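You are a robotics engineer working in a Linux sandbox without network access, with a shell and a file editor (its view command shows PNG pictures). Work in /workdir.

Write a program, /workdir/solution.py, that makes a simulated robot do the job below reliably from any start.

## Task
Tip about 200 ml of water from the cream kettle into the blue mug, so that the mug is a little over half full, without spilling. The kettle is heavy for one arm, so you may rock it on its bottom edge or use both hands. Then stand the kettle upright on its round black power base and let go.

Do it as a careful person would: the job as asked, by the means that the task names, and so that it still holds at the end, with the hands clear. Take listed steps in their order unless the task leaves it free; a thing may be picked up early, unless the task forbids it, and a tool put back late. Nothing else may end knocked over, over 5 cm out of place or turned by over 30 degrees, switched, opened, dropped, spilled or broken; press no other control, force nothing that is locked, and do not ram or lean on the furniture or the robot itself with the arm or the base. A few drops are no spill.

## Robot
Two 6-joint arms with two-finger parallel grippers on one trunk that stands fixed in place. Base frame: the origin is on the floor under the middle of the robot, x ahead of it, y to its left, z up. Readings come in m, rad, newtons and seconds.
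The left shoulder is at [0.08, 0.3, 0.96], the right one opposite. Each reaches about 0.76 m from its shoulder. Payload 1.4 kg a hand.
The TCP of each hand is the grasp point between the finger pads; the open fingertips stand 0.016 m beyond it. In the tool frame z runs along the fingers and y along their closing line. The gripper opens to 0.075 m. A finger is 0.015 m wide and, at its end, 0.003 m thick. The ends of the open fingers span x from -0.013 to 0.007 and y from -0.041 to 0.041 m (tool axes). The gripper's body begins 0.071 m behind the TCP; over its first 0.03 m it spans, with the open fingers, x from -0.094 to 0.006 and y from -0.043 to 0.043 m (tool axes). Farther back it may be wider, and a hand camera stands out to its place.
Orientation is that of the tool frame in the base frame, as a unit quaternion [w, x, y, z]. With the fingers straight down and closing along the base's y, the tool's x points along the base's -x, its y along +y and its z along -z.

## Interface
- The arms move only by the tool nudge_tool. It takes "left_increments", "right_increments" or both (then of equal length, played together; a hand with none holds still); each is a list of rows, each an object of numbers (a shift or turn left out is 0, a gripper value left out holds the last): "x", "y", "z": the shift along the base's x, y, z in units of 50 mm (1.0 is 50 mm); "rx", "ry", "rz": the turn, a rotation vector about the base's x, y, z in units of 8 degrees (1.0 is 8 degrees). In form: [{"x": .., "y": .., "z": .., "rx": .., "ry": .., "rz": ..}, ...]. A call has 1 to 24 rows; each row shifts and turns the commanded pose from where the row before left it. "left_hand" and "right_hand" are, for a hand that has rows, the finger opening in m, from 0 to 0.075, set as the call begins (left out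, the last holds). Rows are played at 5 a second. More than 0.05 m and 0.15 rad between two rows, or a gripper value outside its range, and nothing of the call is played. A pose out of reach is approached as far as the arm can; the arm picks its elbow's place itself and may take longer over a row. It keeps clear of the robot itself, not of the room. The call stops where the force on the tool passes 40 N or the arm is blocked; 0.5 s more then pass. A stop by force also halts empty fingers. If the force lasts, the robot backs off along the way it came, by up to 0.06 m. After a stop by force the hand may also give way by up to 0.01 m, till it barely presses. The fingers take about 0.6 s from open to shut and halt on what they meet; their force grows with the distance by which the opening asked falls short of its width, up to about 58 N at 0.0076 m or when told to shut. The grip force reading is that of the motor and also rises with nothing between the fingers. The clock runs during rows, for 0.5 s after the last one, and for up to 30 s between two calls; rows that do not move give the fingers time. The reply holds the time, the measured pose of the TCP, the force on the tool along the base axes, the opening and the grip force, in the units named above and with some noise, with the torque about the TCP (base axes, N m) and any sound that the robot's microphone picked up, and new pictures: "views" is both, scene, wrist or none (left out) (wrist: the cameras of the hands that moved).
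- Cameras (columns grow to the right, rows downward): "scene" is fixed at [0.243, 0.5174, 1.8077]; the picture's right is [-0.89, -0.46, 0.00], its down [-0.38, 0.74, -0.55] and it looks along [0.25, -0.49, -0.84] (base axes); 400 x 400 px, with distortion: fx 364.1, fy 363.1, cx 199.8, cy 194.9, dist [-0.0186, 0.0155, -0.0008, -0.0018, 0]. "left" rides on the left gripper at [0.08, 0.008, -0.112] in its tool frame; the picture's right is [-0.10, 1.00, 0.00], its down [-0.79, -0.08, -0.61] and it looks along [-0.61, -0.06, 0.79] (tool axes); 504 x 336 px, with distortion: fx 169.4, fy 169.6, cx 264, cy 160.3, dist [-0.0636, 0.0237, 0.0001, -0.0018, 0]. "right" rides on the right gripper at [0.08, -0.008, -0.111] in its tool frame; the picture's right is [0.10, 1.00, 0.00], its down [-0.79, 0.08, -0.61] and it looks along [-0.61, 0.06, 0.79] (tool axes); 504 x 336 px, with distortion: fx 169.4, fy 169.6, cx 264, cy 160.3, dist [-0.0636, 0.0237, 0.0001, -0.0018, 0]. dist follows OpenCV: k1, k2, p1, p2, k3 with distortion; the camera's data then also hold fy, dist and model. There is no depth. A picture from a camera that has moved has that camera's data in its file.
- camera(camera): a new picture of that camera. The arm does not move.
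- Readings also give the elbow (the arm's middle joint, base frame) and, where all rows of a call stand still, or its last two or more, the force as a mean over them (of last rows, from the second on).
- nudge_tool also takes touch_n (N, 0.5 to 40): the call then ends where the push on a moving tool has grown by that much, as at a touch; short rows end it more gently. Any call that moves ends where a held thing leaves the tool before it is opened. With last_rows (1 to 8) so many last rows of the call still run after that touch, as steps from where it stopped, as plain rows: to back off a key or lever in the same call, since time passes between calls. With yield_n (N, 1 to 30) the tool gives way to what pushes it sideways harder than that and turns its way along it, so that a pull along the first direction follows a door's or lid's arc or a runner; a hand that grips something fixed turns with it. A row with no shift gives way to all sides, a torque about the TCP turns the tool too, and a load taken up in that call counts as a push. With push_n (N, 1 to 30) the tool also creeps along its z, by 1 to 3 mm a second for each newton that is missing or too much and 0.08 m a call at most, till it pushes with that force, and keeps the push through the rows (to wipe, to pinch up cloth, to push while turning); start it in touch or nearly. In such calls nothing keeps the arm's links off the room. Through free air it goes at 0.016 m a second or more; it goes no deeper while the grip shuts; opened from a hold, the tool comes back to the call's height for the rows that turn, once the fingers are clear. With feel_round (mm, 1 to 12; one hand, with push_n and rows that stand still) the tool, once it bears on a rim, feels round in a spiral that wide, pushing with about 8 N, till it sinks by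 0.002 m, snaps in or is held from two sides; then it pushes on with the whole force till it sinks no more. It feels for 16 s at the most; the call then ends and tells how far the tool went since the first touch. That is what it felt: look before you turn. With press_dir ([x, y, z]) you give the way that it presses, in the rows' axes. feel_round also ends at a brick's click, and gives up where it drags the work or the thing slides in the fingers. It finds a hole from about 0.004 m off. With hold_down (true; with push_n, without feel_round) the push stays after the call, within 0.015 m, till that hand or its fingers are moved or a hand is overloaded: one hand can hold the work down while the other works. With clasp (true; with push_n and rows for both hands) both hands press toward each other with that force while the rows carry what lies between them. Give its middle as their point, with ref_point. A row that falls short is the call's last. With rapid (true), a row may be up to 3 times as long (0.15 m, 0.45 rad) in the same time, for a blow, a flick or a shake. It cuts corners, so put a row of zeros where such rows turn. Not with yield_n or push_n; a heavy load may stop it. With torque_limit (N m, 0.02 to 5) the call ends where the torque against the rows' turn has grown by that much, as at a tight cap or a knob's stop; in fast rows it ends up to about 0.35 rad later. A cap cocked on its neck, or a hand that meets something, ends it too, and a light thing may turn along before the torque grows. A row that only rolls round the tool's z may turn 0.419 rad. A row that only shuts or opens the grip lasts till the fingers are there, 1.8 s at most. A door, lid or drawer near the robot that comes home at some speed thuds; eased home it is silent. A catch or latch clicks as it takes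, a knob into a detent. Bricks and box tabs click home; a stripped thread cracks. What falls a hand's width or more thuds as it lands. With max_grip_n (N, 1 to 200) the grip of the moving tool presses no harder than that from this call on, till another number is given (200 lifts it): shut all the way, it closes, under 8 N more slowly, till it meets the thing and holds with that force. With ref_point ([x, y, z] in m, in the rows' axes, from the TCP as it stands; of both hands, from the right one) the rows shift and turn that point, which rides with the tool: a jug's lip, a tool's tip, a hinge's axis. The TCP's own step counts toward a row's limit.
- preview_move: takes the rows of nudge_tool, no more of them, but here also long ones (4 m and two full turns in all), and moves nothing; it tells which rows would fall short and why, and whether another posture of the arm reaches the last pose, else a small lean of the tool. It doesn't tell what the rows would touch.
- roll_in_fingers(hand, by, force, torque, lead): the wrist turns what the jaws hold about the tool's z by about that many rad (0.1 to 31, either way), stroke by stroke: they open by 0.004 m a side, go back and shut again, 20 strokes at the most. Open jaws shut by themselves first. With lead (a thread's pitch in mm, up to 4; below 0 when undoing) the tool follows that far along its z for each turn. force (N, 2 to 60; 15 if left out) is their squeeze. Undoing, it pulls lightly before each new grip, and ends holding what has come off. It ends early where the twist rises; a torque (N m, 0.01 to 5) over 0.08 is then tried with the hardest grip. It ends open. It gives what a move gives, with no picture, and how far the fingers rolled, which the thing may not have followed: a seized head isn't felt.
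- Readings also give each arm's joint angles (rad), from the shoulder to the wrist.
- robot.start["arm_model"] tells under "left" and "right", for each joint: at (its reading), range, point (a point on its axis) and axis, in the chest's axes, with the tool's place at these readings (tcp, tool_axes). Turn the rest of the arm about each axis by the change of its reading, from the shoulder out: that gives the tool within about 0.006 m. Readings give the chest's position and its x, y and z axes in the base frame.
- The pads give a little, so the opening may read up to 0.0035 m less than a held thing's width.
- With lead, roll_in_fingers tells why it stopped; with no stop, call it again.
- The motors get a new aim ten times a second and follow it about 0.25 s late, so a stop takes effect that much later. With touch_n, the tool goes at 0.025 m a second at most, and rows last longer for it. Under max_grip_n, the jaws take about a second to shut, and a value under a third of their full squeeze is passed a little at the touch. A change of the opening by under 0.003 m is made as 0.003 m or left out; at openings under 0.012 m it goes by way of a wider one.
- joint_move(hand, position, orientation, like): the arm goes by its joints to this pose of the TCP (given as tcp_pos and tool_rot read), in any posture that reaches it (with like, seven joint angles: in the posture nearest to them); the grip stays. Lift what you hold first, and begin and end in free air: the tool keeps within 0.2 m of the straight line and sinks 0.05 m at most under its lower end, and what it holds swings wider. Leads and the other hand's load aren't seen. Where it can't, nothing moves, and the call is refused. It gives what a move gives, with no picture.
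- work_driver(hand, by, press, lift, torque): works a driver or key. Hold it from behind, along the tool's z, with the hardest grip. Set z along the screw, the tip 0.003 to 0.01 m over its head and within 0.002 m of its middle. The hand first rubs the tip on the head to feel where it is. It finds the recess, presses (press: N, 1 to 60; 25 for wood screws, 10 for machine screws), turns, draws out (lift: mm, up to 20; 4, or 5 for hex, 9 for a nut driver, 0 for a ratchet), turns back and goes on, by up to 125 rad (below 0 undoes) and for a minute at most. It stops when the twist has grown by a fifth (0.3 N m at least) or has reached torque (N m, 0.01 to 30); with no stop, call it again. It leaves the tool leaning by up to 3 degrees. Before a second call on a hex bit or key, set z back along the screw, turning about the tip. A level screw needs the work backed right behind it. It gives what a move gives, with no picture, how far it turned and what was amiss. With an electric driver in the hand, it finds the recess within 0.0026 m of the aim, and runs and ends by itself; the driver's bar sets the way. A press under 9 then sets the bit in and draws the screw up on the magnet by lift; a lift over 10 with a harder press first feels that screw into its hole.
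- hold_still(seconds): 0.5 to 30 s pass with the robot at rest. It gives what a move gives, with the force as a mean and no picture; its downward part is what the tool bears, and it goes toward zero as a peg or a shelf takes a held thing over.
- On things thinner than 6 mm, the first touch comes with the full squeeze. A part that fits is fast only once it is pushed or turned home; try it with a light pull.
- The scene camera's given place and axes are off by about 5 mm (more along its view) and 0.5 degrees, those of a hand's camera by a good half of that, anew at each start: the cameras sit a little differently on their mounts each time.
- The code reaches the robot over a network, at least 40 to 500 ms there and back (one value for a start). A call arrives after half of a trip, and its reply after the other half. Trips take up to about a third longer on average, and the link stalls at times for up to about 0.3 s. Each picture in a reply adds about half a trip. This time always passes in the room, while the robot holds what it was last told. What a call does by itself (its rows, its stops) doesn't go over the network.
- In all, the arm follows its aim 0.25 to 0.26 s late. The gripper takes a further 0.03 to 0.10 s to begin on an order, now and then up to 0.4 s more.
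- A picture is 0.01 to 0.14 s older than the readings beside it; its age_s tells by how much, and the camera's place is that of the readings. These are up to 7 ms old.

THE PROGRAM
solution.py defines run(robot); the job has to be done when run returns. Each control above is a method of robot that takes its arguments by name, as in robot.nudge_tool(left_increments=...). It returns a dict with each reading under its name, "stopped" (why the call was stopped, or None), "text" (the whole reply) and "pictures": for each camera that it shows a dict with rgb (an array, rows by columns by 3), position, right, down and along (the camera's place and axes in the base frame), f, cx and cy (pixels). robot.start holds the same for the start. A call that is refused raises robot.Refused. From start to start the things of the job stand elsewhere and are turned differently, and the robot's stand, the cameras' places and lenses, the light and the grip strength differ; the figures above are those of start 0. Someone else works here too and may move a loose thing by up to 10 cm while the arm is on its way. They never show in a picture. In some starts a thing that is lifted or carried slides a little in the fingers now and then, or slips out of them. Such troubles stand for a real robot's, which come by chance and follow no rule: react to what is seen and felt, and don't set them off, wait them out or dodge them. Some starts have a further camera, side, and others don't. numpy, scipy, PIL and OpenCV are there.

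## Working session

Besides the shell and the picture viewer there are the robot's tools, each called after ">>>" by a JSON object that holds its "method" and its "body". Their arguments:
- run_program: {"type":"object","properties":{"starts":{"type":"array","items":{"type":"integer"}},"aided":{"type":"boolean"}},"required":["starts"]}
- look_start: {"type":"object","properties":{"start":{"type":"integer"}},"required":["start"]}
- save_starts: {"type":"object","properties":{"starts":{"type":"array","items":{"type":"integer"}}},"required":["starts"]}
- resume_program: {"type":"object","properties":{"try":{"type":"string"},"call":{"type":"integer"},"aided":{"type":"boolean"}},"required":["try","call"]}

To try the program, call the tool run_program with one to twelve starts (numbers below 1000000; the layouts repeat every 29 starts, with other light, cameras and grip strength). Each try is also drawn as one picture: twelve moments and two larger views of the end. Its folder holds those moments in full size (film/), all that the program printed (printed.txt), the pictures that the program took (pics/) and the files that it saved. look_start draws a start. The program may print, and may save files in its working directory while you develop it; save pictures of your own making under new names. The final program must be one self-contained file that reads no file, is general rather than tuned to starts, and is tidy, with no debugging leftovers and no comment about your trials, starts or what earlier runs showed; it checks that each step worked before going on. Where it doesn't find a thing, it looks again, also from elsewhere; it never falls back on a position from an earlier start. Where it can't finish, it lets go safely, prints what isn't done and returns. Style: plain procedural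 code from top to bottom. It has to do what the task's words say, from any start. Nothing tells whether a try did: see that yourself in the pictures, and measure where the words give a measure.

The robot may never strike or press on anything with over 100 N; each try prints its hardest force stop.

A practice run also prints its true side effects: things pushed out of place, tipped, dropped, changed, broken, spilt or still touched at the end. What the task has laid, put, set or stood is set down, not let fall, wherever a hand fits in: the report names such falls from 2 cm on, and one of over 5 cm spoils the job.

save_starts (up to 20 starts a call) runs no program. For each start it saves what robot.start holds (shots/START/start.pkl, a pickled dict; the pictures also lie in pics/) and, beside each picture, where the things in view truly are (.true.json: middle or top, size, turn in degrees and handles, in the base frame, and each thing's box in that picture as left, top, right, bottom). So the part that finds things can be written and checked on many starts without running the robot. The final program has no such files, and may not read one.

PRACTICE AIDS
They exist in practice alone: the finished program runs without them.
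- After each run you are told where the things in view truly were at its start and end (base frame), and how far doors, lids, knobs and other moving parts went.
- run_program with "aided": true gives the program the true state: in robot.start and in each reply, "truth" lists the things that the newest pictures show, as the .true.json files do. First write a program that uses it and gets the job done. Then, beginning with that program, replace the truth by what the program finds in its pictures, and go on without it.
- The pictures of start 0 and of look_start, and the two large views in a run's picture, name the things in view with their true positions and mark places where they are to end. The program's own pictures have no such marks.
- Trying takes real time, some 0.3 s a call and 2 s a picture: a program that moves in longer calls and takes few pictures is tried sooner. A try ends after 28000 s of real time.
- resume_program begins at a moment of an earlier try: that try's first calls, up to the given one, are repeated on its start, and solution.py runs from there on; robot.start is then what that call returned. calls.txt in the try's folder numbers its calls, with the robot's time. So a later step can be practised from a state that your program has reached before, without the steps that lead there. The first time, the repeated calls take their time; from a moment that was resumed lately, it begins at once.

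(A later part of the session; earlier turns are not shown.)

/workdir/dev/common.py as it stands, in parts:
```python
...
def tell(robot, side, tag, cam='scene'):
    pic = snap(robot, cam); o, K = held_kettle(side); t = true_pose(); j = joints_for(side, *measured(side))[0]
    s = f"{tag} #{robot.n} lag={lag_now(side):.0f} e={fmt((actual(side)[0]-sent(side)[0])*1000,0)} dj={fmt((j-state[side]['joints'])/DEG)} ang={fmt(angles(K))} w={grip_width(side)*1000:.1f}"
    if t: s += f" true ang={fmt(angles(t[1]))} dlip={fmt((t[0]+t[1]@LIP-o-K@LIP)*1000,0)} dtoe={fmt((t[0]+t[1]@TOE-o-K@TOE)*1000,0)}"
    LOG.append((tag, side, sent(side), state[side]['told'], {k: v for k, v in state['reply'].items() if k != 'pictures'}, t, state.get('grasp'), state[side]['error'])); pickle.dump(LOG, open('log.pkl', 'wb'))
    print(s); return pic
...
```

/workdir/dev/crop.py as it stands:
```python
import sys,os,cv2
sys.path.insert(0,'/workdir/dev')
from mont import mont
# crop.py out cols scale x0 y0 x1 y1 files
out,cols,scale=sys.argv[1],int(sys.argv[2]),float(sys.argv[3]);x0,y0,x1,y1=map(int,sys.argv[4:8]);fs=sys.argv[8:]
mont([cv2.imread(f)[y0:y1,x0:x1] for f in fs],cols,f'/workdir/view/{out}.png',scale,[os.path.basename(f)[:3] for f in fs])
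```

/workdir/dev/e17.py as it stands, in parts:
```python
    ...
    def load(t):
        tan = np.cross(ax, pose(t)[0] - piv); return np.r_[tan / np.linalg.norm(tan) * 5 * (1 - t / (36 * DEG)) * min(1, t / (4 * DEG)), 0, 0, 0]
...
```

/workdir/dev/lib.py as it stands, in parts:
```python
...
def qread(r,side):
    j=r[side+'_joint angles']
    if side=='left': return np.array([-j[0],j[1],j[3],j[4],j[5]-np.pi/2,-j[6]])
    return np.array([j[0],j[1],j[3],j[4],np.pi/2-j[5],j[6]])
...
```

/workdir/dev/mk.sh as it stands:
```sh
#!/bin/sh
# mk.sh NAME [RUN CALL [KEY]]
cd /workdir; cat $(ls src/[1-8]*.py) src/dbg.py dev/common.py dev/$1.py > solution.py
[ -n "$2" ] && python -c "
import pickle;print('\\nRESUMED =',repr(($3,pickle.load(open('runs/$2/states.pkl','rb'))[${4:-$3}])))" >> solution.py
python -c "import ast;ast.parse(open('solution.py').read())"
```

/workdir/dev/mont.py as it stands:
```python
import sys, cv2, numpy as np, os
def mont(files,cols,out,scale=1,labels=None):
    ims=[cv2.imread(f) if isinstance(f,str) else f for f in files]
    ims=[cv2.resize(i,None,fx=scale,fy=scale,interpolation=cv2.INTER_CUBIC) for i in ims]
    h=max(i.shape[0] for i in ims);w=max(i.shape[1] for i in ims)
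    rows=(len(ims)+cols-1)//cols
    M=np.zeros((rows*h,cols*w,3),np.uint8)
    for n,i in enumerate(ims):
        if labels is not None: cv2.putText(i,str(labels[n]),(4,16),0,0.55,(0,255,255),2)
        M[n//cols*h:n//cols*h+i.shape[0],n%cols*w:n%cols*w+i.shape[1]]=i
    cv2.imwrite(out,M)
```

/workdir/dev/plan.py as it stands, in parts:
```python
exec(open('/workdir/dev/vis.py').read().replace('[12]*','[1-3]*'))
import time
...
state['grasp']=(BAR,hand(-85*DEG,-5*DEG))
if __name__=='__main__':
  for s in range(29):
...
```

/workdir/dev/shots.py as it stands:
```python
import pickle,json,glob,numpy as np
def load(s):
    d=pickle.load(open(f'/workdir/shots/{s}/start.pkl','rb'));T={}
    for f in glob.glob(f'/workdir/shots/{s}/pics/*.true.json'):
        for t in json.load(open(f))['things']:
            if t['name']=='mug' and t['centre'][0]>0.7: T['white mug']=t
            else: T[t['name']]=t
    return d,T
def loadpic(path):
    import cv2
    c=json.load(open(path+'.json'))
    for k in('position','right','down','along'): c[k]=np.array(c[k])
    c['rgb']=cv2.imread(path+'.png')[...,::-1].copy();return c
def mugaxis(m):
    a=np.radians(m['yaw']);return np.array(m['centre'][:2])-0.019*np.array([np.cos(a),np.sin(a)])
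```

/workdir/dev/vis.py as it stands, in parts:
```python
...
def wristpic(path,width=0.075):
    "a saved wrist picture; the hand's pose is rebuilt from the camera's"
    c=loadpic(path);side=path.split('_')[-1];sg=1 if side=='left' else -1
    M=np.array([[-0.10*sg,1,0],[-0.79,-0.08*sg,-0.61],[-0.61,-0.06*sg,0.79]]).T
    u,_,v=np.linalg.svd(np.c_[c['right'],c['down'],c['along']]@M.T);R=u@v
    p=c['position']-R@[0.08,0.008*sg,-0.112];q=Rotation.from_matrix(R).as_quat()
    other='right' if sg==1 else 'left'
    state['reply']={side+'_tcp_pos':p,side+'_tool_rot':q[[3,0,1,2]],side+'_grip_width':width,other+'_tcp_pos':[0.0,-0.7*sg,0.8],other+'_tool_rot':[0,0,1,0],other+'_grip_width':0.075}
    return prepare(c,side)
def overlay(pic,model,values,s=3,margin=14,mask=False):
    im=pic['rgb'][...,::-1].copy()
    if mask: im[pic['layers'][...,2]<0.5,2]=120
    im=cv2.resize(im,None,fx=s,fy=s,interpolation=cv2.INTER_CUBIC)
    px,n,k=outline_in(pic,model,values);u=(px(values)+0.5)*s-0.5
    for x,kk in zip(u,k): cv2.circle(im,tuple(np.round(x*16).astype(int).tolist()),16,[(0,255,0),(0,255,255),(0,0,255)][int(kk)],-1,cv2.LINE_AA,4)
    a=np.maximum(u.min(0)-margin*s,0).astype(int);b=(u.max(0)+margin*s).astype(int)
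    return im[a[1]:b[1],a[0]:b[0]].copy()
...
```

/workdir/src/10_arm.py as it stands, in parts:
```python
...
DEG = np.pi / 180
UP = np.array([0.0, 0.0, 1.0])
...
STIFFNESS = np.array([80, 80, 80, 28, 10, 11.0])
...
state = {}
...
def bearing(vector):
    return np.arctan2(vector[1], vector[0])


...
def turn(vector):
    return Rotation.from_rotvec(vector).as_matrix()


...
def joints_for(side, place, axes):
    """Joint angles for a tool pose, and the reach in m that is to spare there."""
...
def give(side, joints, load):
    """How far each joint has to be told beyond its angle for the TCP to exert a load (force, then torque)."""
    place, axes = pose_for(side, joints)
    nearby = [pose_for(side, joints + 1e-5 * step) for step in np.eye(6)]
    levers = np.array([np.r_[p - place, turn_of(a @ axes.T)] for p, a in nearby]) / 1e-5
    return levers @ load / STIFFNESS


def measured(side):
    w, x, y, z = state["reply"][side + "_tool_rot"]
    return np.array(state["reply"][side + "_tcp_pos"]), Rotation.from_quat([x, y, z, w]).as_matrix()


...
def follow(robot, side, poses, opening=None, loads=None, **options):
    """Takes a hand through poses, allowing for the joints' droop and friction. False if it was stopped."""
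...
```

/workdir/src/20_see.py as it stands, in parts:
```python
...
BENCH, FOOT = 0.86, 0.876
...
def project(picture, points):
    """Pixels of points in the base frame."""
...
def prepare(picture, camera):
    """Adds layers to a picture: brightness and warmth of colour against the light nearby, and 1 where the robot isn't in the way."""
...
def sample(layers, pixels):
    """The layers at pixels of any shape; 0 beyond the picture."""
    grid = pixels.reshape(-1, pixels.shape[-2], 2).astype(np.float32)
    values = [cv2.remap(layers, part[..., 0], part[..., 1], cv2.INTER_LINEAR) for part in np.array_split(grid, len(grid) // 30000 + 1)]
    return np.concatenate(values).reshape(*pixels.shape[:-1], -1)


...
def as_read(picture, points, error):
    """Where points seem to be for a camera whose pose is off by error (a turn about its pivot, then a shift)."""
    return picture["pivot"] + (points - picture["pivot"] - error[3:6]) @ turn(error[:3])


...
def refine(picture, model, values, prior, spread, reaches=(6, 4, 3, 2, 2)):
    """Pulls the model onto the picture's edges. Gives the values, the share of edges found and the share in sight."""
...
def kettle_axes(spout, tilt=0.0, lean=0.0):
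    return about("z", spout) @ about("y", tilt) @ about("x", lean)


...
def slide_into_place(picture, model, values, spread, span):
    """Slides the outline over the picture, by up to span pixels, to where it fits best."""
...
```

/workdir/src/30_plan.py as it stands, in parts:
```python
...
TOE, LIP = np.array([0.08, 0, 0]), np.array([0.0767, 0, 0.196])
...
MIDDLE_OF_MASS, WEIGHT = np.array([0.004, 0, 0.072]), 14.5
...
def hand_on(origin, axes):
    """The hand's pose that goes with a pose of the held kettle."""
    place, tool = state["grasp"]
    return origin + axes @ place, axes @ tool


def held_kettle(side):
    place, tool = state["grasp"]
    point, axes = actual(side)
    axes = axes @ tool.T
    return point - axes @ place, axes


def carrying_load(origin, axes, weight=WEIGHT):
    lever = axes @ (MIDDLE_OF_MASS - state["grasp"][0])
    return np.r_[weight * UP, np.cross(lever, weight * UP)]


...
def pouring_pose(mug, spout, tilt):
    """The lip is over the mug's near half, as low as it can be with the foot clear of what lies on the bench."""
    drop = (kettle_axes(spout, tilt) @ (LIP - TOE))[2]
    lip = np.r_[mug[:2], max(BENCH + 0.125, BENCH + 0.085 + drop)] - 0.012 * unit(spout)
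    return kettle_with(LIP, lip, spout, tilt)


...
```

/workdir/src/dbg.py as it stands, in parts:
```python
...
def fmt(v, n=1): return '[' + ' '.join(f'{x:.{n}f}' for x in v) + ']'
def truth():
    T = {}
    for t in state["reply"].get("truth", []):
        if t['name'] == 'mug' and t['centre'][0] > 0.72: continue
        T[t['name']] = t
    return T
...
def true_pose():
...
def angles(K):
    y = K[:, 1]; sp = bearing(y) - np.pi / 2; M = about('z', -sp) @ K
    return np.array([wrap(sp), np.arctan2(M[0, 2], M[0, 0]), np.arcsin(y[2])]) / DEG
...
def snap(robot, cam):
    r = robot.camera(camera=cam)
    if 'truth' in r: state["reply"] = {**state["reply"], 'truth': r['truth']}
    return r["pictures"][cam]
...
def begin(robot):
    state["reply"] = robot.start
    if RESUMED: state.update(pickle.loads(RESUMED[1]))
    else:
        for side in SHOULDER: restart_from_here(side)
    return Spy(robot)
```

View /workdir/view/a.png

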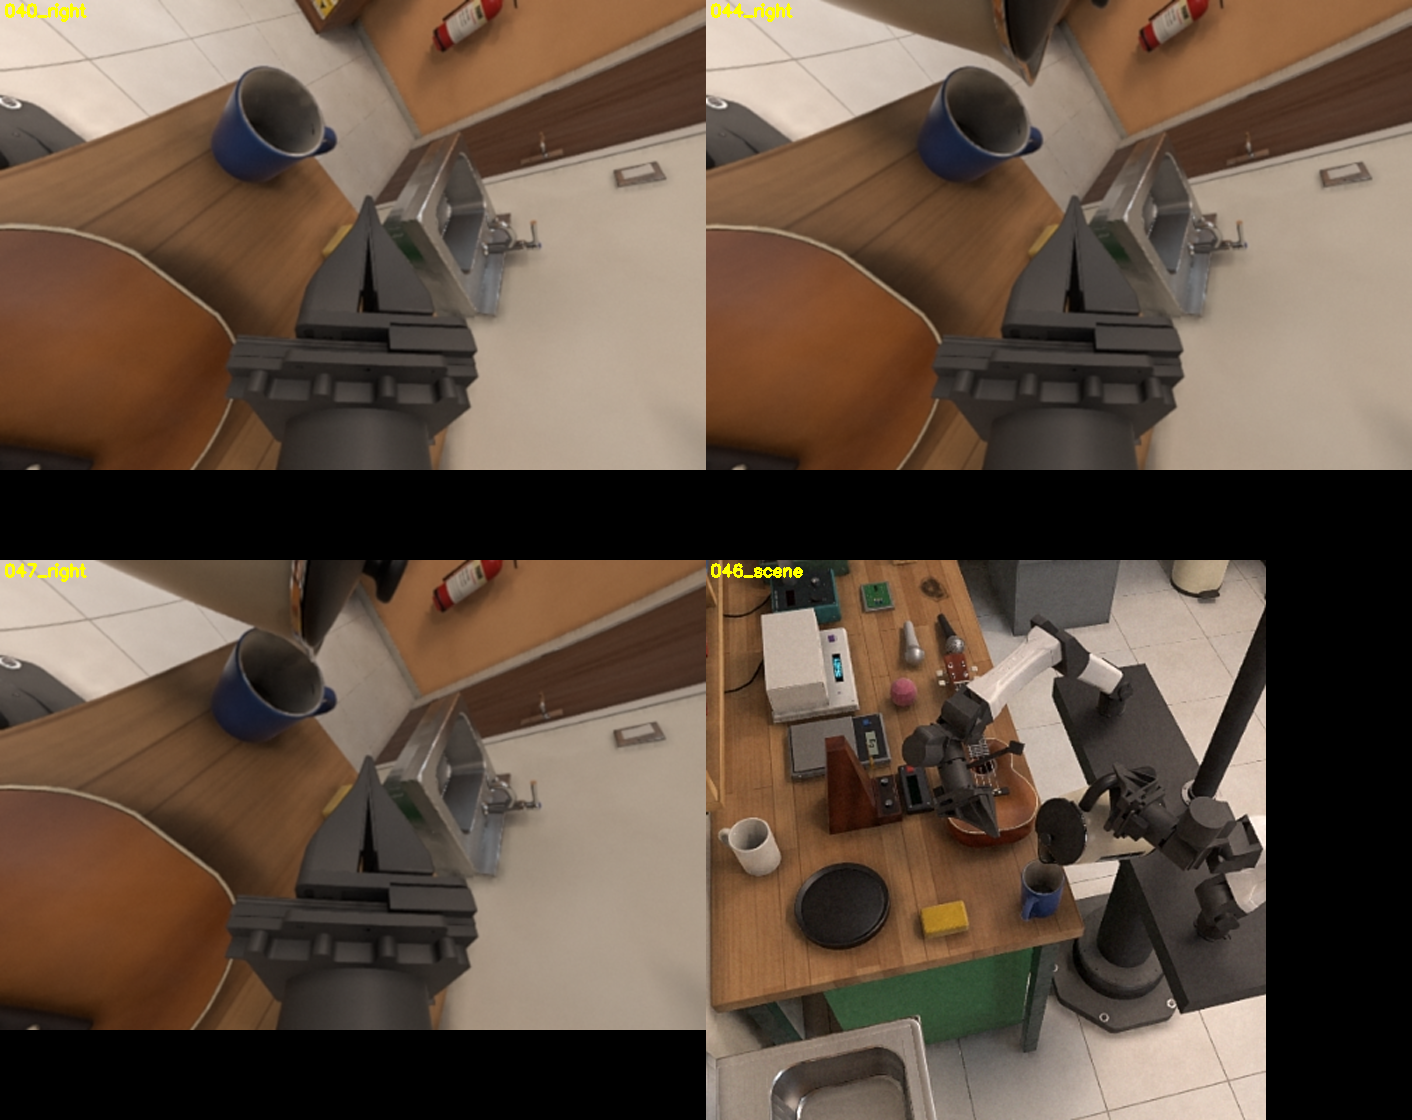

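```bash
cd /workdir; cat > dev/e22.py <<'E'
def carry(robot, side, poses, loads=None):
    return follow(robot, side, [hand_on(*x) for x in poses], loads=loads or [carrying_load(*x) for x in poses])
def run(robot):
    robot = begin(robot); side = 'left'; mug, spout = state['pour']
    off = np.zeros(3); dt = 0; dl = 0
    def go(t, n=2):
        o, K = pouring_pose(mug, spout, t * DEG); lip = o + K @ LIP
        K2 = kettle_axes(spout, t * DEG + dt, dl)
        return carry(robot, side, [(lip + off - K2 @ LIP, K2)] * n), lip
    t = 63
    for k in range(3):
        snap(robot, 'scene'); o, K = true_pose(); w, Kw = pouring_pose(mug, spout, t * DEG)
        miss = w + Kw @ LIP - o - K @ LIP; off += 0.8 * miss; dt += 0.7 * (t - angles(K)[1]) * DEG
        print('miss', fmt(miss * 1000, 0)); go(t)
    tell(robot, side, 'al'); snap(robot, 'right')
    for t in (65, 67, 69, 70, 71, 72, 73, 74, 75, 76, 77, 78):
        ok, lip = go(t); robot.hold_still(seconds=0.7); snap(robot, 'right'); snap(robot, 'scene'); o, K = true_pose()
        print(t, robot.n, fmt(angles(held_kettle(side)[1])), fmt(angles(K)), fmt((o + K @ LIP - lip) * 1000, 0), truth().get('kettle lid', {}).get('now'))
    for t in (74, 70, 66, 62): go(t)
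    snap(robot, 'right'); tell(robot, side, 'end')
E
sh dev/mk.sh e22 036_start6 37
```

```text
(no output)
```

>>> {"method": "resume_program", "body": {"try": "036_start6", "call": 37, "aided": true}}

```text
start 6: the program ran to its end; ended at 100 s after 62 calls; force stops 0; side effects: kettle tipped; kettle is still touched; picture: runs/037_start6/film.png
truly, at the start (base frame, m): kettle middle [0.76, 0.087, 0.974], turned -90.0 degrees; mug middle [0.382, 0.188, 0.907], turned 48.0 degrees; kettle base middle [0.76, 0.118, 0.871], turned -90.0 degrees; ukulele a string middle [0.394, -0.227, 0.929], slid to -0.0 (shut 0.0, open 0.003); ukulele e string middle [0.405, -0.227, 0.929], slid to -0.0 (shut 0.0, open 0.003); ukulele c string middle [0.417, -0.228, 0.929], slid to -0.0 (shut 0.0, open 0.003); ukulele a peg middle [0.362, -0.427, 0.898], turned to 0.0 degrees (shut -180.0, open 180.0); ukulele g string middle [0.428, -0.228, 0.929], slid to -0.0 (shut 0.0, open 0.003); ukulele e peg middle [0.36, -0.463, 0.898], turned to 0.0 degrees (shut -180.0, open 180.0); ukulele g peg middle [0.446, -0.43, 0.898], turned to -0.0 degrees (shut -180.0, open 180.0); cleaning sponge middle [0.56, 0.18, 0.875]; ukulele middle [0.41, -0.241, 0.894], turned 178.0 degrees; ukulele c peg middle [0.445, -0.466, 0.898], turned to -0.0 degrees (shut -180.0, open 180.0); foam windscreen middle [0.54, -0.43, 0.889]; bench tuner middle [0.56, -0.15, 0.87], turned -90.0 degrees; hand microphone middle [0.39, -0.629, 0.884], turned 95.0 degrees
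truly, at the end (base frame, m): kettle middle [0.225, 0.141, 1.093], turned -177.0 degrees; mug middle [0.382, 0.188, 0.907], turned 48.0 degrees; kettle base middle [0.744, 0.104, 0.871], turned -106.0 degrees; kettle lid middle [0.323, 0.168, 1.119], turned to -0.0 degrees (shut 0.0, open 82.0); cleaning sponge middle [0.56, 0.18, 0.875]; ukulele middle [0.41, -0.241, 0.894], turned 178.0 degrees; metronome run knob middle [0.622, -0.1, 0.896], turned to 0.0 degrees (shut 0.0, open 90.0); metronome rod middle [0.641, -0.13, 0.99], turned to -0.0 degrees (shut -30.0, open 30.0); bench tuner middle [0.56, -0.15, 0.87], turned -90.0 degrees; metronome tempo knob middle [0.622, -0.16, 0.896], turned to 135.0 degrees (shut 0.0, open 270.0); metronome middle [0.678, -0.13, 0.965], turned -90.0 degrees
truly, parts that move: ukulele a string slides from 0 (shut) to 3 (open) mm: -0 at the start, -0 to -0 on the way, -0 at the end; ukulele e string slides from 0 (shut) to 3 (open) mm: -0 at the start, -0 to -0 on the way, -0 at the end; ukulele c string slides from 0 (shut) to 3 (open) mm: -0 at the start, -0 to -0 on the way, -0 at the end; ukulele a peg turns from -180 (shut) to 180 (open) degrees: 0 at the start, 0 to 0 on the way, 0 at the end; ukulele g string slides from 0 (shut) to 3 (open) mm: -0 at the start, -0 to -0 on the way, -0 at the end; ukulele e peg turns from -180 (shut) to 180 (open) degrees: 0 at the start, 0 to 0 on the way, 0 at the end; ukulele g peg turns from -180 (shut) to 180 (open) degrees: -0 at the start, -0 to -0 on the way, -0 at the end; ukulele c peg turns from -180 (shut) to 180 (open) degrees: -0 at the start, -0 to -0 on the way, -0 at the end
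miss [-18 12 34]
miss [-3 5 -5]
miss [-2 -0 -3]
al #44 lag=43 e=[10 2 -10] dj=[-0.7 -2.6 3.8 0.7 6.1 -3.4] ang=[19.1 66.3 -2.0] w=22.0 true ang=[14.9 63.0 -6.2] dlip=[25 -17 -1] dtoe=[27 -10 -10]
65 49 [19.0 69.2 -1.9] [14.6 66.1 -6.7] [2 -3 -5] -0.0
67 53 [19.3 71.1 -1.7] [14.8 67.7 -6.3] [2 -2 -4] -0.0
69 57 [19.6 73.1 -1.6] [15.3 69.5 -6.4] [3 -2 -4] -0.0
70 61 [19.2 73.8 -1.5] [15.5 70.1 -7.0] [4 -3 -2] -0.0
71 65 [19.3 74.6 -1.6] [15.4 70.9 -7.2] [4 -4 -2] -0.0
72 69 [19.2 75.2 -1.7] [15.1 71.9 -7.1] [4 -5 -2] -0.0
73 73 [19.1 76.6 -1.5] [14.8 72.8 -6.9] [4 -5 -2] -0.0
74 77 [19.1 77.2 -1.6] [15.2 73.8 -7.0] [4 -5 -1] -0.0
75 81 [19.0 78.4 -1.6] [14.6 74.8 -7.2] [3 -7 0] -0.0
76 85 [19.1 78.9 -1.6] [14.6 75.2 -7.0] [3 -6 1] -0.0
77 89 [19.1 80.1 -1.6] [14.8 76.3 -7.5] [4 -7 2] -0.0
78 93 [19.0 81.0 -1.7] [15.0 77.2 -7.3] [4 -7 3] -0.0
end #99 lag=45 e=[6 1 -6] dj=[-1.0 -3.0 4.0 -1.5 6.0 -4.1] ang=[18.4 63.8 -2.7] w=22.0 true ang=[14.4 60.1 -6.9] dlip=[25 -16 2] dtoe=[30 -11 -9]
```

```bash
cd /workdir; python dev/crop.py a 5 2.6 140 0 260 135 runs/037_start6/pics/*right.png
```

```text
(no output)
```

View /workdir/view/a.png

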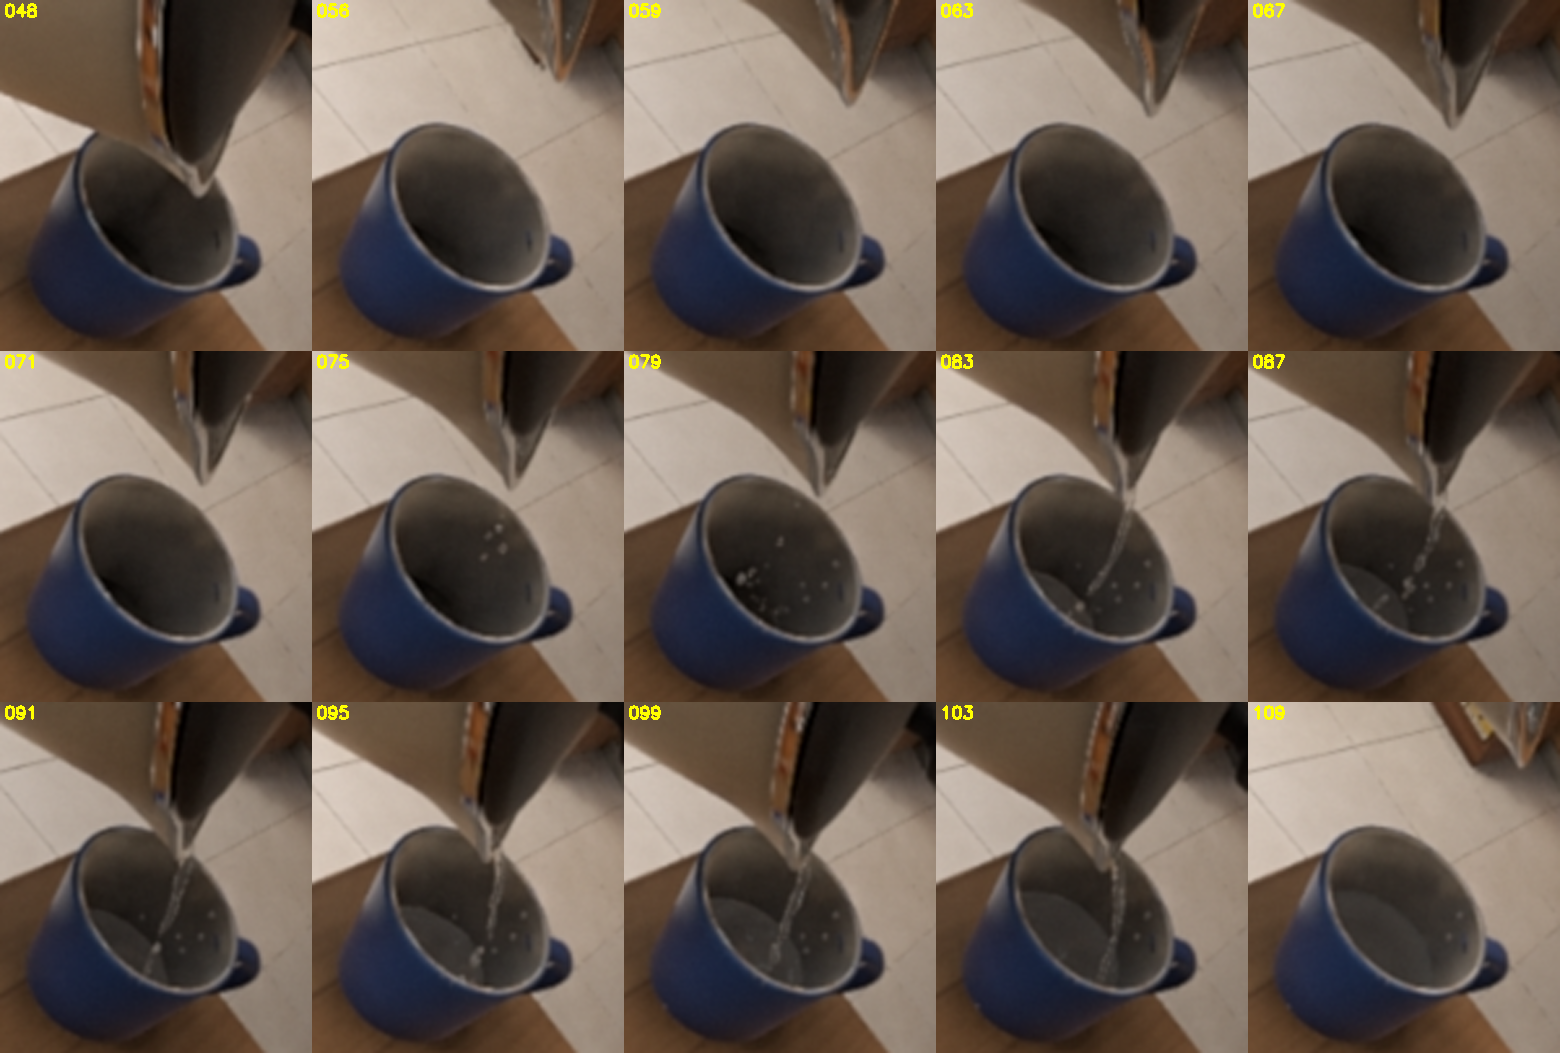

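```bash
cd /workdir; cat > dev/level.py <<'E'
exec(open('/workdir/dev/vis.py').read().replace('[12]*','[1-3]*'))
def wall(pic,values,r=0.035):
    eye=pic['pivot']+values[3:6]+turn(values[:3])@(pic['position']-pic['pivot']); m=np.r_[values[6:8],BENCH]
    a=bearing(m-eye)+np.linspace(-1.4,1.4,41); z=np.arange(0.004,0.092,0.001)
    P=m+np.stack([r*np.cos(a)[None]+0*z[:,None],r*np.sin(a)[None]+0*z[:,None],z[:,None]+0*a[None]],-1)
    k=(m[2]+0.095-P[...,2])/(eye[2]-P[...,2]); C=P+k[...,None]*(eye-P); vis=np.hypot(*(C-m)[...,:2].transpose(2,0,1))<0.033
    g=cv2.GaussianBlur(pic['rgb'].astype(np.float32),(0,0),0.6)
    v=sample(g,project(pic,as_read(pic,P,values)))
    return z,v,vis
if __name__=='__main__':
  ims=[];ov=[]
  for cam in ('right','scene'):
    v=None
    for f in sorted(glob.glob(f'/workdir/runs/037_start6/pics/*_{cam}.png'))[-9:]:
        if cam=='right': pic=wristpic(f[:-4],0.0)
        else:
            pic=prepare(loadpic(f[:-4]),'scene')
        prior=np.r_[np.zeros(6),0.369,0.174,48*DEG]; spread=np.r_[[3*DEG]*3,[0.01]*3,0,0,0] if cam=='right' else np.r_[[0.5*DEG]*3,[0.005]*3,0,0,0]
        if cam=='scene': pic['layers'][...,2]=1
        if v is None:
            v=slide_into_place(pic,standing_mug,prior,spread,30 if cam=='right' else 6)
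            v,q,s=refine(pic,standing_mug,v,prior,spread); print(v,q,s); ov.append(overlay(pic,standing_mug,v,4))
        z,w,vis=wall(pic,v); g=w.mean(2); d=np.where(vis[2:]&vis[:-2],g[:-2]-g[2:],np.nan)
        prof=np.nan_to_num(np.nanmedian(d,1))*((~np.isnan(d)).sum(1)>10); k=np.argmax(prof); print(f[-13:],round(z[k+1]*1000),prof[k].round(1),np.sort(prof[np.abs(np.arange(len(prof))-k)>5])[-1].round(1))
        ims.append(cv2.resize((np.clip(w*2,0,255)*vis[...,None])[::-1,:,::-1].astype(np.uint8),None,fx=4,fy=4,interpolation=cv2.INTER_NEAREST))
  mont(ims,9,'/workdir/view/a.png',1,['']*18); mont(ov,2,'/workdir/view/b.png',1,['',''])
E
python dev/level.py 2>&1 | grep -v Warn | grep -v nanmedian
```

```text
[ 0.0273 -0.0157 -0.0061 -0.0024  0.     -0.002   0.369   0.174   0.8378] 0.8470541424786586 1.0
075_right.png 5 -0.0 -0.2
079_right.png 53 0.0 0.0
083_right.png 14 8.7 0.1
087_right.png 20 5.4 0.2
091_right.png 24 5.8 0.4
095_right.png 31 6.4 0.3
099_right.png 39 5.1 0.2
103_right.png 45 4.9 0.3
109_right.png 45 3.3 0.4
[ 0.004   0.0038 -0.0022 -0.0009  0.0011 -0.0012  0.369   0.174   0.8378] 0.7194651329492976 1.0
076_scene.png 13 -0.3 -0.3
080_scene.png 6 0.4 -0.3
084_scene.png 7 4.8 1.5
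088_scene.png 13 4.0 1.5
092_scene.png 18 3.0 1.1
096_scene.png 25 2.4 0.9
100_scene.png 32 1.9 0.9
104_scene.png 37 1.8 1.2
110_scene.png 37 1.1 0.7
```

View /workdir/view/a.png

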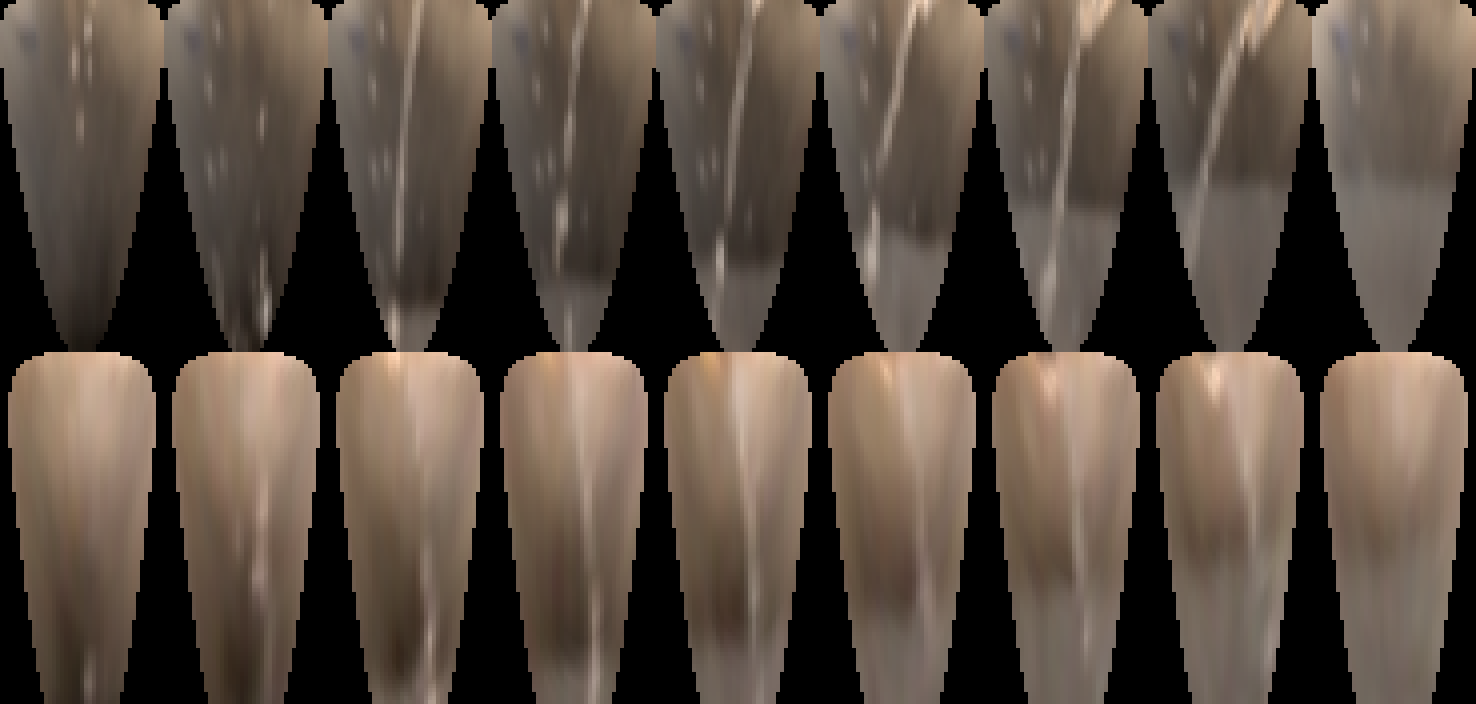

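View /workdir/view/b.png

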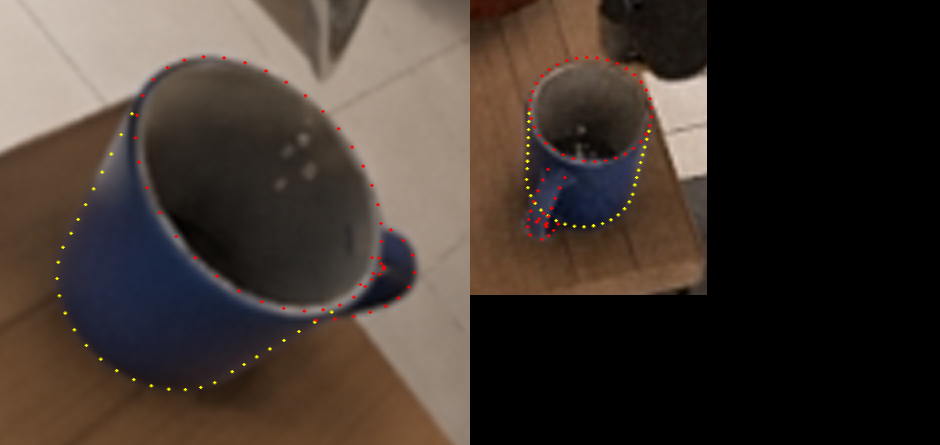

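```bash
cd /workdir; cat > dev/stiff.py <<'E'
exec(open('/workdir/dev/vis.py').read().replace('[12]*','[1-3]*'))
def records(runs):
    for run in runs:
        for e in pickle.load(open(f'/workdir/runs/{run}/log.pkl','rb')):
            if len(e)<8: continue
            tag,side,sent_,told,reply,t,grasp,err=e[:8]
            state['reply']=reply;state[side]={'error':err};state['grasp']=grasp
            jm=joints_for(side,*measured(side))[0];jt,sp=joints_for(side,*told)
            K=t if t else held_kettle(side)
            tq=give(side,jm,np.r_[UP,np.cross(K[0]+K[1]@MIDDLE_OF_MASS-measured(side)[0],UP)])*STIFFNESS
            yield tag,side,jm,jt,tq,reply,t,sp
if __name__=='__main__':
  for tag,side,jm,jt,tq,r,t,sp in records(sys.argv[1:]):
    print(tag,'j',(jm/DEG).round(0),'defl',((jt-jm)/DEG).round(1),'tq',(14.5*tq).round(2),'K',(14.5*tq/(jt-jm)).round(0),np.round(r[side+'_joint angles'],2))
E
python dev/stiff.py 036_start6 037_start6
```

```text
rocked j [-20.  51.  71. -47.   0. -24.] defl [ 1.3 -3.3 -2.   5.7  1.4 -1.4] tq [  0.   -10.13  -7.17  -3.69  -0.31   1.11] K [  0. 175. 203. -37. -12. -47.] [ 0.35  0.89  0.    1.24 -0.83  1.57  0.42]
hop j [ -9. -59. 135.   0. -52. -64.] defl [ 2.   0.1 -8.2 -5.8 -2.7  3. ] tq [-0.   -2.61 -5.9  -2.66  0.47  0.09] K [   -0. -1289.    41.    26.   -10.     2.] [ 0.16 -1.04  0.    2.36  0.01  0.66  1.11]
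watch j [ -9. -59. 135.   1. -52. -64.] defl [ 2.1  0.1 -8.1 -6.2 -2.9  2.8] tq [-0.   -2.61 -5.91 -2.67  0.46  0.09] K [   -0. -1015.    42.    25.    -9.     2.] [ 0.16 -1.04  0.    2.36  0.01  0.66  1.11]
t55 j [ -4. -59. 149. -11. -55. -73.] defl [ 1.7  0.9 -9.  -6.4 -3.5  0.4] tq [ 0.   -2.45 -5.74 -2.19  0.43 -0.33] K [   0. -157.   36.   20.   -7.  -48.] [ 0.08 -1.04  0.    2.61 -0.19  0.6   1.27]
t63 j [ -1. -54. 149. -16. -58. -80.] defl [ 1.1  1.  -8.5 -3.9 -3.4 -0.4] tq [ 0.   -2.36 -5.45 -1.84  0.46 -0.59] K [   0. -140.   37.   27.   -8.   78.] [ 0.02 -0.94  0.    2.59 -0.28  0.55  1.4 ]
al j [  5. -60. 146. -14. -65. -84.] defl [ 0.9  1.2 -6.7 -3.8 -1.8 -0.1] tq [ 0.   -1.79 -5.11 -1.61  0.77 -0.52] K [  0. -84.  44.  24. -25. 550.] [-0.1  -1.04  0.    2.55 -0.24  0.44  1.47]
end j [  5. -61. 146. -15. -65. -84.] defl [ 0.8  1.6 -8.1 -1.1 -0.9  1.5] tq [-0.   -1.84 -5.19 -1.71  0.89 -0.4 ] K [ -0. -66.  37.  92. -54. -15.] [-0.09 -1.06  0.    2.55 -0.27  0.44  1.46]
```

```bash
cd /workdir; cat > dev/stiff2.py <<'E'
exec(open('/workdir/dev/vis.py').read().replace('[12]*','[1-3]*'))
def rec(run):
    st=pickle.load(open(f'/workdir/runs/{run}/states.pkl','rb'));last=None
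    for n,b in st.items():
        s=pickle.loads(b);r=s['reply']
        if r['clock']==last: continue
        last=r['clock'];yield n,s
if __name__=='__main__':
  for run in sys.argv[1:]:
    S_=pickle.load(open(f'/workdir/runs/{run}/states.pkl','rb'))
    last=None
    for n,b in S_.items():
        s=pickle.loads(b);state.update(s);r=s['reply'];side='left'
        if r['clock']==last: continue
        last=r['clock']
        jm=joints_for(side,*measured(side))[0];jt=joints_for(side,*s[side]['told'])[0]
        tq=-give(side,jm,np.r_[r[side+'_force'],r[side+'_moment']])*STIFFNESS
        print(run[:3],n,'j',(jm/DEG).round(0),'defl',((jt-jm)/DEG).round(1),'tq',tq.round(2),'resid',((jt-jm-tq/STIFFNESS)/DEG).round(1))
E
python dev/stiff2.py 031_start6 036_start6 | cut -c1-220; python dev/stiff2.py 037_start6 | awk 'NR%4==0'
```

```text
031 1 j [-0. 27. 93. 60.  0.  0.] defl [0. 0. 0. 0. 0. 0.] tq [ 0.06 -0.16 -0.27 -0.15  0.02  0.02] resid [-0.   0.1  0.2  0.3 -0.1 -0.1]
031 2 j [-0. 25. 74. 80.  0.  0.] defl [-0.  -0.3 -0.2  0.1  0.  -0. ] tq [ 0.03 -0.59 -1.43 -0.93  0.04  0.01] resid [-0.   0.1  0.9  2.  -0.2 -0.1]
031 3 j [  0. -14.  90.  63.  -0.   0.] defl [ 0.  -0.5  0.6 -0.7 -0.  -0.3] tq [0.08 0.43 1.34 0.91 0.06 0.01] resid [-0.  -0.8 -0.4 -2.5 -0.4 -0.3]
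031 4 j [  0. -14.  90.  63.  -0.   0.] defl [ 0.  -0.5  0.6 -0.7 -0.  -0.3] tq [-0.03  0.43  1.    0.62 -0.05 -0.03] resid [ 0.1 -0.8 -0.1 -1.9  0.2 -0.1]
031 5 j [  0. -14.  90.  63.  -0.   0.] defl [ 0.  -0.5  0.5 -0.6 -0.  -0.3] tq [-0.21  0.57  1.01  0.48 -0.16 -0.13] resid [ 0.2 -0.9 -0.2 -1.6  0.9  0.4]
031 6 j [-18.  21.  68.  26.   5.  -2.] defl [-0.1  0.7 -0.6 -0.3 -0.4  0.1] tq [-0.27  0.42  0.66  0.39 -0.06  0.02] resid [ 0.1  0.4 -1.1 -1.1 -0.1  0. ]
031 8 j [-20.  29.  78. -15.  18.  -5.] defl [-0.2  0.7  0.3 -0.7  0.3 -0.3] tq [-1.07  0.68 -0.83 -0.59 -0.46 -0.19] resid [0.5 0.2 0.9 0.5 2.9 0.7]
031 9 j [-17.  51.  43.  -3.  16.  -5.] defl [ 0.2  1.  -0.8  0.7 -0.4 -0.1] tq [-0.41 -0.26 -2.03 -1.65 -0.61 -0.15] resid [0.5 1.2 0.6 4.1 3.1 0.7]
031 10 j [-17.  51.  49. -10.  16.  -5.] defl [ 0.2 -0.8  1.9  0.3 -0.4 -0.1] tq [0.98 0.31 2.13 1.4  0.69 0.17] resid [-0.5 -1.   0.3 -2.6 -4.4 -1. ]
031 11 j [-17.  50.  50. -12.  15.  -6.] defl [-0.1 -0.1  1.   1.9 -0.1  0.6] tq [0.25 0.71 1.34 0.81 0.22 0.2 ] resid [-0.2 -0.7  0.   0.3 -1.3 -0.4]
031 12 j [-17.  51.  48. -10.  15.  -6.] defl [ 0.1  1.2  0.6  0.9 -0.3  0.5] tq [0.64 1.78 1.3  0.68 0.22 0.16] resid [-0.3 -0.  -0.3 -0.5 -1.6 -0.3]
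031 13 j [-17.  39.  70. -24.  15.  -7.] defl [-0.1 -0.5  1.5  6.5  1.5  1.4] tq [ 0.55 -0.13  2.18  1.33  0.51  0.36] resid [-0.5 -0.4 -0.1  3.7 -1.4 -0.5]
031 14 j [-17.  39.  70. -24.  15.  -7.] defl [-0.1 -0.7  0.7  5.2  0.9  1.1] tq [ 0.49 -0.71  0.85  0.66  0.28  0.27] resid [-0.4 -0.2  0.1  3.9 -0.8 -0.3]
031 15 j [-10.  41.  67. -22. -20.  -4.] defl [1.4 1.3 0.4 2.6 0.5 1.7] tq [3.5  1.06 0.32 0.15 0.72 0.44] resid [-1.1  0.5  0.2  2.3 -3.6 -0.6]
031 16 j [-10.  41.  67. -22. -20.  -4.] defl [1.6 1.4 0.4 2.7 0.2 1.8] tq [0.48 0.29 0.32 0.16 0.06 0.02] resid [ 1.3  1.1  0.1  2.4 -0.1  1.7]
031 17 j [ -7.  37.  73. -23. -23.  -4.] defl [-0.6 -1.  -3.4  8.8  2.3  2. ] tq [-0.13 -1.37  0.34  0.23 -0.45 -0.12] resid [-0.5  0.  -3.6  8.3  4.8  2.6]
031 18 j [ -1.  12. 105. -31. -29.  -5.] defl [-0.7 -1.6 -2.9  8.4  2.2  2.5] tq [-0.9  -0.59  1.41  0.53 -0.77 -0.18] resid [-0.1 -1.2 -3.9  7.3  6.6  3.4]
031 19 j [-28.  18. 107. -23.   2.  -5.] defl [-0.9  1.2 -5.2  8.7  2.8 -0.4] tq [-0.25  0.46 -0.46 -0.21 -0.05 -0.04] resid [-0.7  0.9 -4.9  9.1  3.1 -0.2]
031 21 j [-28.  44.  97. -64.   4.  -2.] defl [-0.8 -1.4 -1.   6.3  2.7  0.4] tq [-0.9   2.42  0.21  0.87 -0.24 -0.05] resid [-0.2 -3.2 -1.2  4.6  4.1  0.7]
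031 22 j [-27.  53.  77. -54.   3.  -2.] defl [-0.5 -0.7 -1.9  7.3  2.4  0.2] tq [ 0.    2.   -0.05  0.7  -0.09  0.01] resid [-0.5 -2.2 -1.9  5.9  2.9  0.1]
031 23 j [-27.  53.  77. -54.   4.  -4.] defl [-0.7 -0.8 -1.8  7.3  1.5  2.7] tq [-0.85  1.29  0.09  0.46 -0.33  0.32] resid [-0.  -1.7 -1.8  6.4  3.4  1. ]
031 24 j [ -8.  56.  50. -28.  -8. -57.] defl [ 0.9  1.9 -6.1  8.8 -2.9 -0.1] tq [ 0.94  1.96  0.31  0.31  0.66 -0.05] resid [ 0.2  0.5 -6.4  8.2 -6.7  0.1]
031 26 j [ -7.  56.  37.  -2.  -8. -57.] defl [  8.7 -65.   70.9 -34.4 -40.1  -6.9] tq [ 0.67 -0.67 -1.49 -1.18  0.69 -0.21] resid [  8.2 -64.6  72.  -31.9 -44.1  -5.8]
031 28 j [  1.   0. 114. -14. -47. -61.] defl [  0.5  -9.3  -6.1 -21.9  -0.9  -2.7] tq [ 0.05 -4.37 -4.04 -1.31 -0.29 -0.53] resid [  0.4  -6.2  -3.3 -19.2   0.8   0. ]
036 24 j [-27.  53.  77. -54.   4.  -4.] defl [-0.7 -0.8 -1.8  7.3  1.5  2.7] tq [-0.85  1.29  0.09  0.46 -0.33  0.32] resid [-0.  -1.7 -1.8  6.4  3.4  1. ]
036 25 j [-20.  51.  71. -47.   0. -24.] defl [ 1.3 -3.3 -2.   5.7  1.4 -1.4] tq [ 2.24 -3.1  -2.12 -1.1   0.37 -0.28] resid [-0.3 -1.1 -0.5  8.  -0.7  0.1]
036 27 j [-10. -58. 135.  -0. -52. -64.] defl [ 2.4 -1.1 -8.1 -5.1 -3.   2.6] tq [ 0.03 -2.48 -4.4  -1.8  -0.01 -0.03] resid [ 2.4  0.7 -4.9 -1.4 -2.9  2.8]
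036 28 j [ -9. -59. 135.   0. -52. -64.] defl [ 2.   0.1 -8.2 -5.8 -2.7  3. ] tq [ 0.03 -2.08 -4.58 -1.96  0.26 -0.03] resid [ 2.   1.6 -4.9 -1.8 -4.2  3.2]
036 30 j [ -9. -59. 135.   1. -52. -64.] defl [ 2.1  0.1 -8.1 -6.2 -2.9  2.8] tq [-0.08 -2.15 -4.59 -1.95  0.15 -0.04] resid [ 2.1  1.7 -4.8 -2.3 -3.8  3. ]
036 32 j [ -4. -59. 149. -11. -55. -73.] defl [ 1.7  0.9 -9.  -6.4 -3.5  0.4] tq [ 0.39 -2.68 -7.51 -2.85  0.9  -0.48] resid [ 1.4  2.8 -3.6 -0.6 -8.6  2.9]
036 35 j [ -1. -54. 149. -16. -58. -80.] defl [ 1.1  1.  -8.5 -3.9 -3.4 -0.4] tq [ 0.54 -2.77 -6.92 -2.24  0.72 -0.82] resid [ 0.8  3.  -3.5  0.6 -7.5  3.8]
037 43 j [  5. -60. 146. -14. -65. -84.] defl [ 0.9  1.2 -6.7 -3.8 -1.8 -0.1] tq [ 0.14 -1.46 -4.   -1.26  0.44 -0.39] resid [ 0.8  2.3 -3.8 -1.2 -4.3  2. ]
037 50 j [  6. -56. 146. -15. -66. -87.] defl [ 1.   1.9 -6.6 -3.7 -2.3 -0.9] tq [ 0.63 -1.13 -3.77 -1.09  0.7  -0.48] resid [ 0.5  2.7 -3.9 -1.5 -6.3  1.6]
037 55 j [  6. -55. 147. -15. -66. -88.] defl [ 1.   2.  -6.7 -3.6 -2.8 -1.5] tq [ 0.53 -1.15 -3.71 -1.03  0.6  -0.55] resid [ 0.7  2.8 -4.1 -1.5 -6.2  1.4]
037 60 j [  7. -54. 147. -16. -66. -88.] defl [ 1.   1.9 -6.7 -3.3 -2.4 -1.7] tq [ 0.2  -1.22 -2.99 -0.74  0.27 -0.56] resid [ 0.9  2.7 -4.5 -1.7 -3.9  1.2]
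037 66 j [  7. -53. 147. -18. -67. -89.] defl [ 1.   1.9 -6.6 -2.4 -2.7 -2. ] tq [ 0.16 -1.31 -3.91 -0.95  0.47 -0.75] resid [ 0.9  2.8 -3.8 -0.4 -5.3  1.9]
037 71 j [  7. -52. 147. -18. -67. -90.] defl [ 0.9  1.8 -6.6 -2.7 -2.6 -2.3] tq [ 0.47 -1.4  -4.07 -1.    0.58 -0.73] resid [ 0.6  2.8 -3.7 -0.6 -5.8  1.6]
037 76 j [  7. -51. 147. -19. -67. -91.] defl [ 0.9  1.9 -6.7 -1.8 -2.7 -2.1] tq [ 0.58 -1.3  -4.53 -1.02  0.76 -0.93] resid [ 0.5  2.8 -3.4  0.3 -7.1  2.8]
037 82 j [  7. -50. 147. -19. -68. -92.] defl [ 0.9  2.3 -6.5 -2.  -2.9 -2.5] tq [ 0.49 -1.23 -3.54 -0.75  0.48 -0.8 ] resid [ 0.6  3.2 -3.9 -0.5 -5.7  1.7]
037 87 j [  8. -49. 147. -20. -68. -93.] defl [ 0.8  1.9 -6.5 -1.4 -2.9 -2.4] tq [ 0.67 -1.15 -3.68 -0.77  0.6  -0.82] resid [ 0.3  2.7 -3.8  0.2 -6.3  1.8]
037 92 j [  8. -48. 147. -21. -68. -94.] defl [ 0.6  2.  -6.3 -0.8 -2.8 -2. ] tq [ 0.75 -0.86 -2.87 -0.53  0.46 -0.74] resid [ 0.1  2.7 -4.3  0.3 -5.4  1.9]
037 97 j [  5. -61. 146. -15. -65. -84.] defl [ 0.8  1.6 -8.1 -1.1 -0.9  1.5] tq [-0.13 -1.48 -4.58 -1.37  0.73 -0.52] resid [ 0.9  2.7 -4.8  1.7 -5.1  4.2]
```

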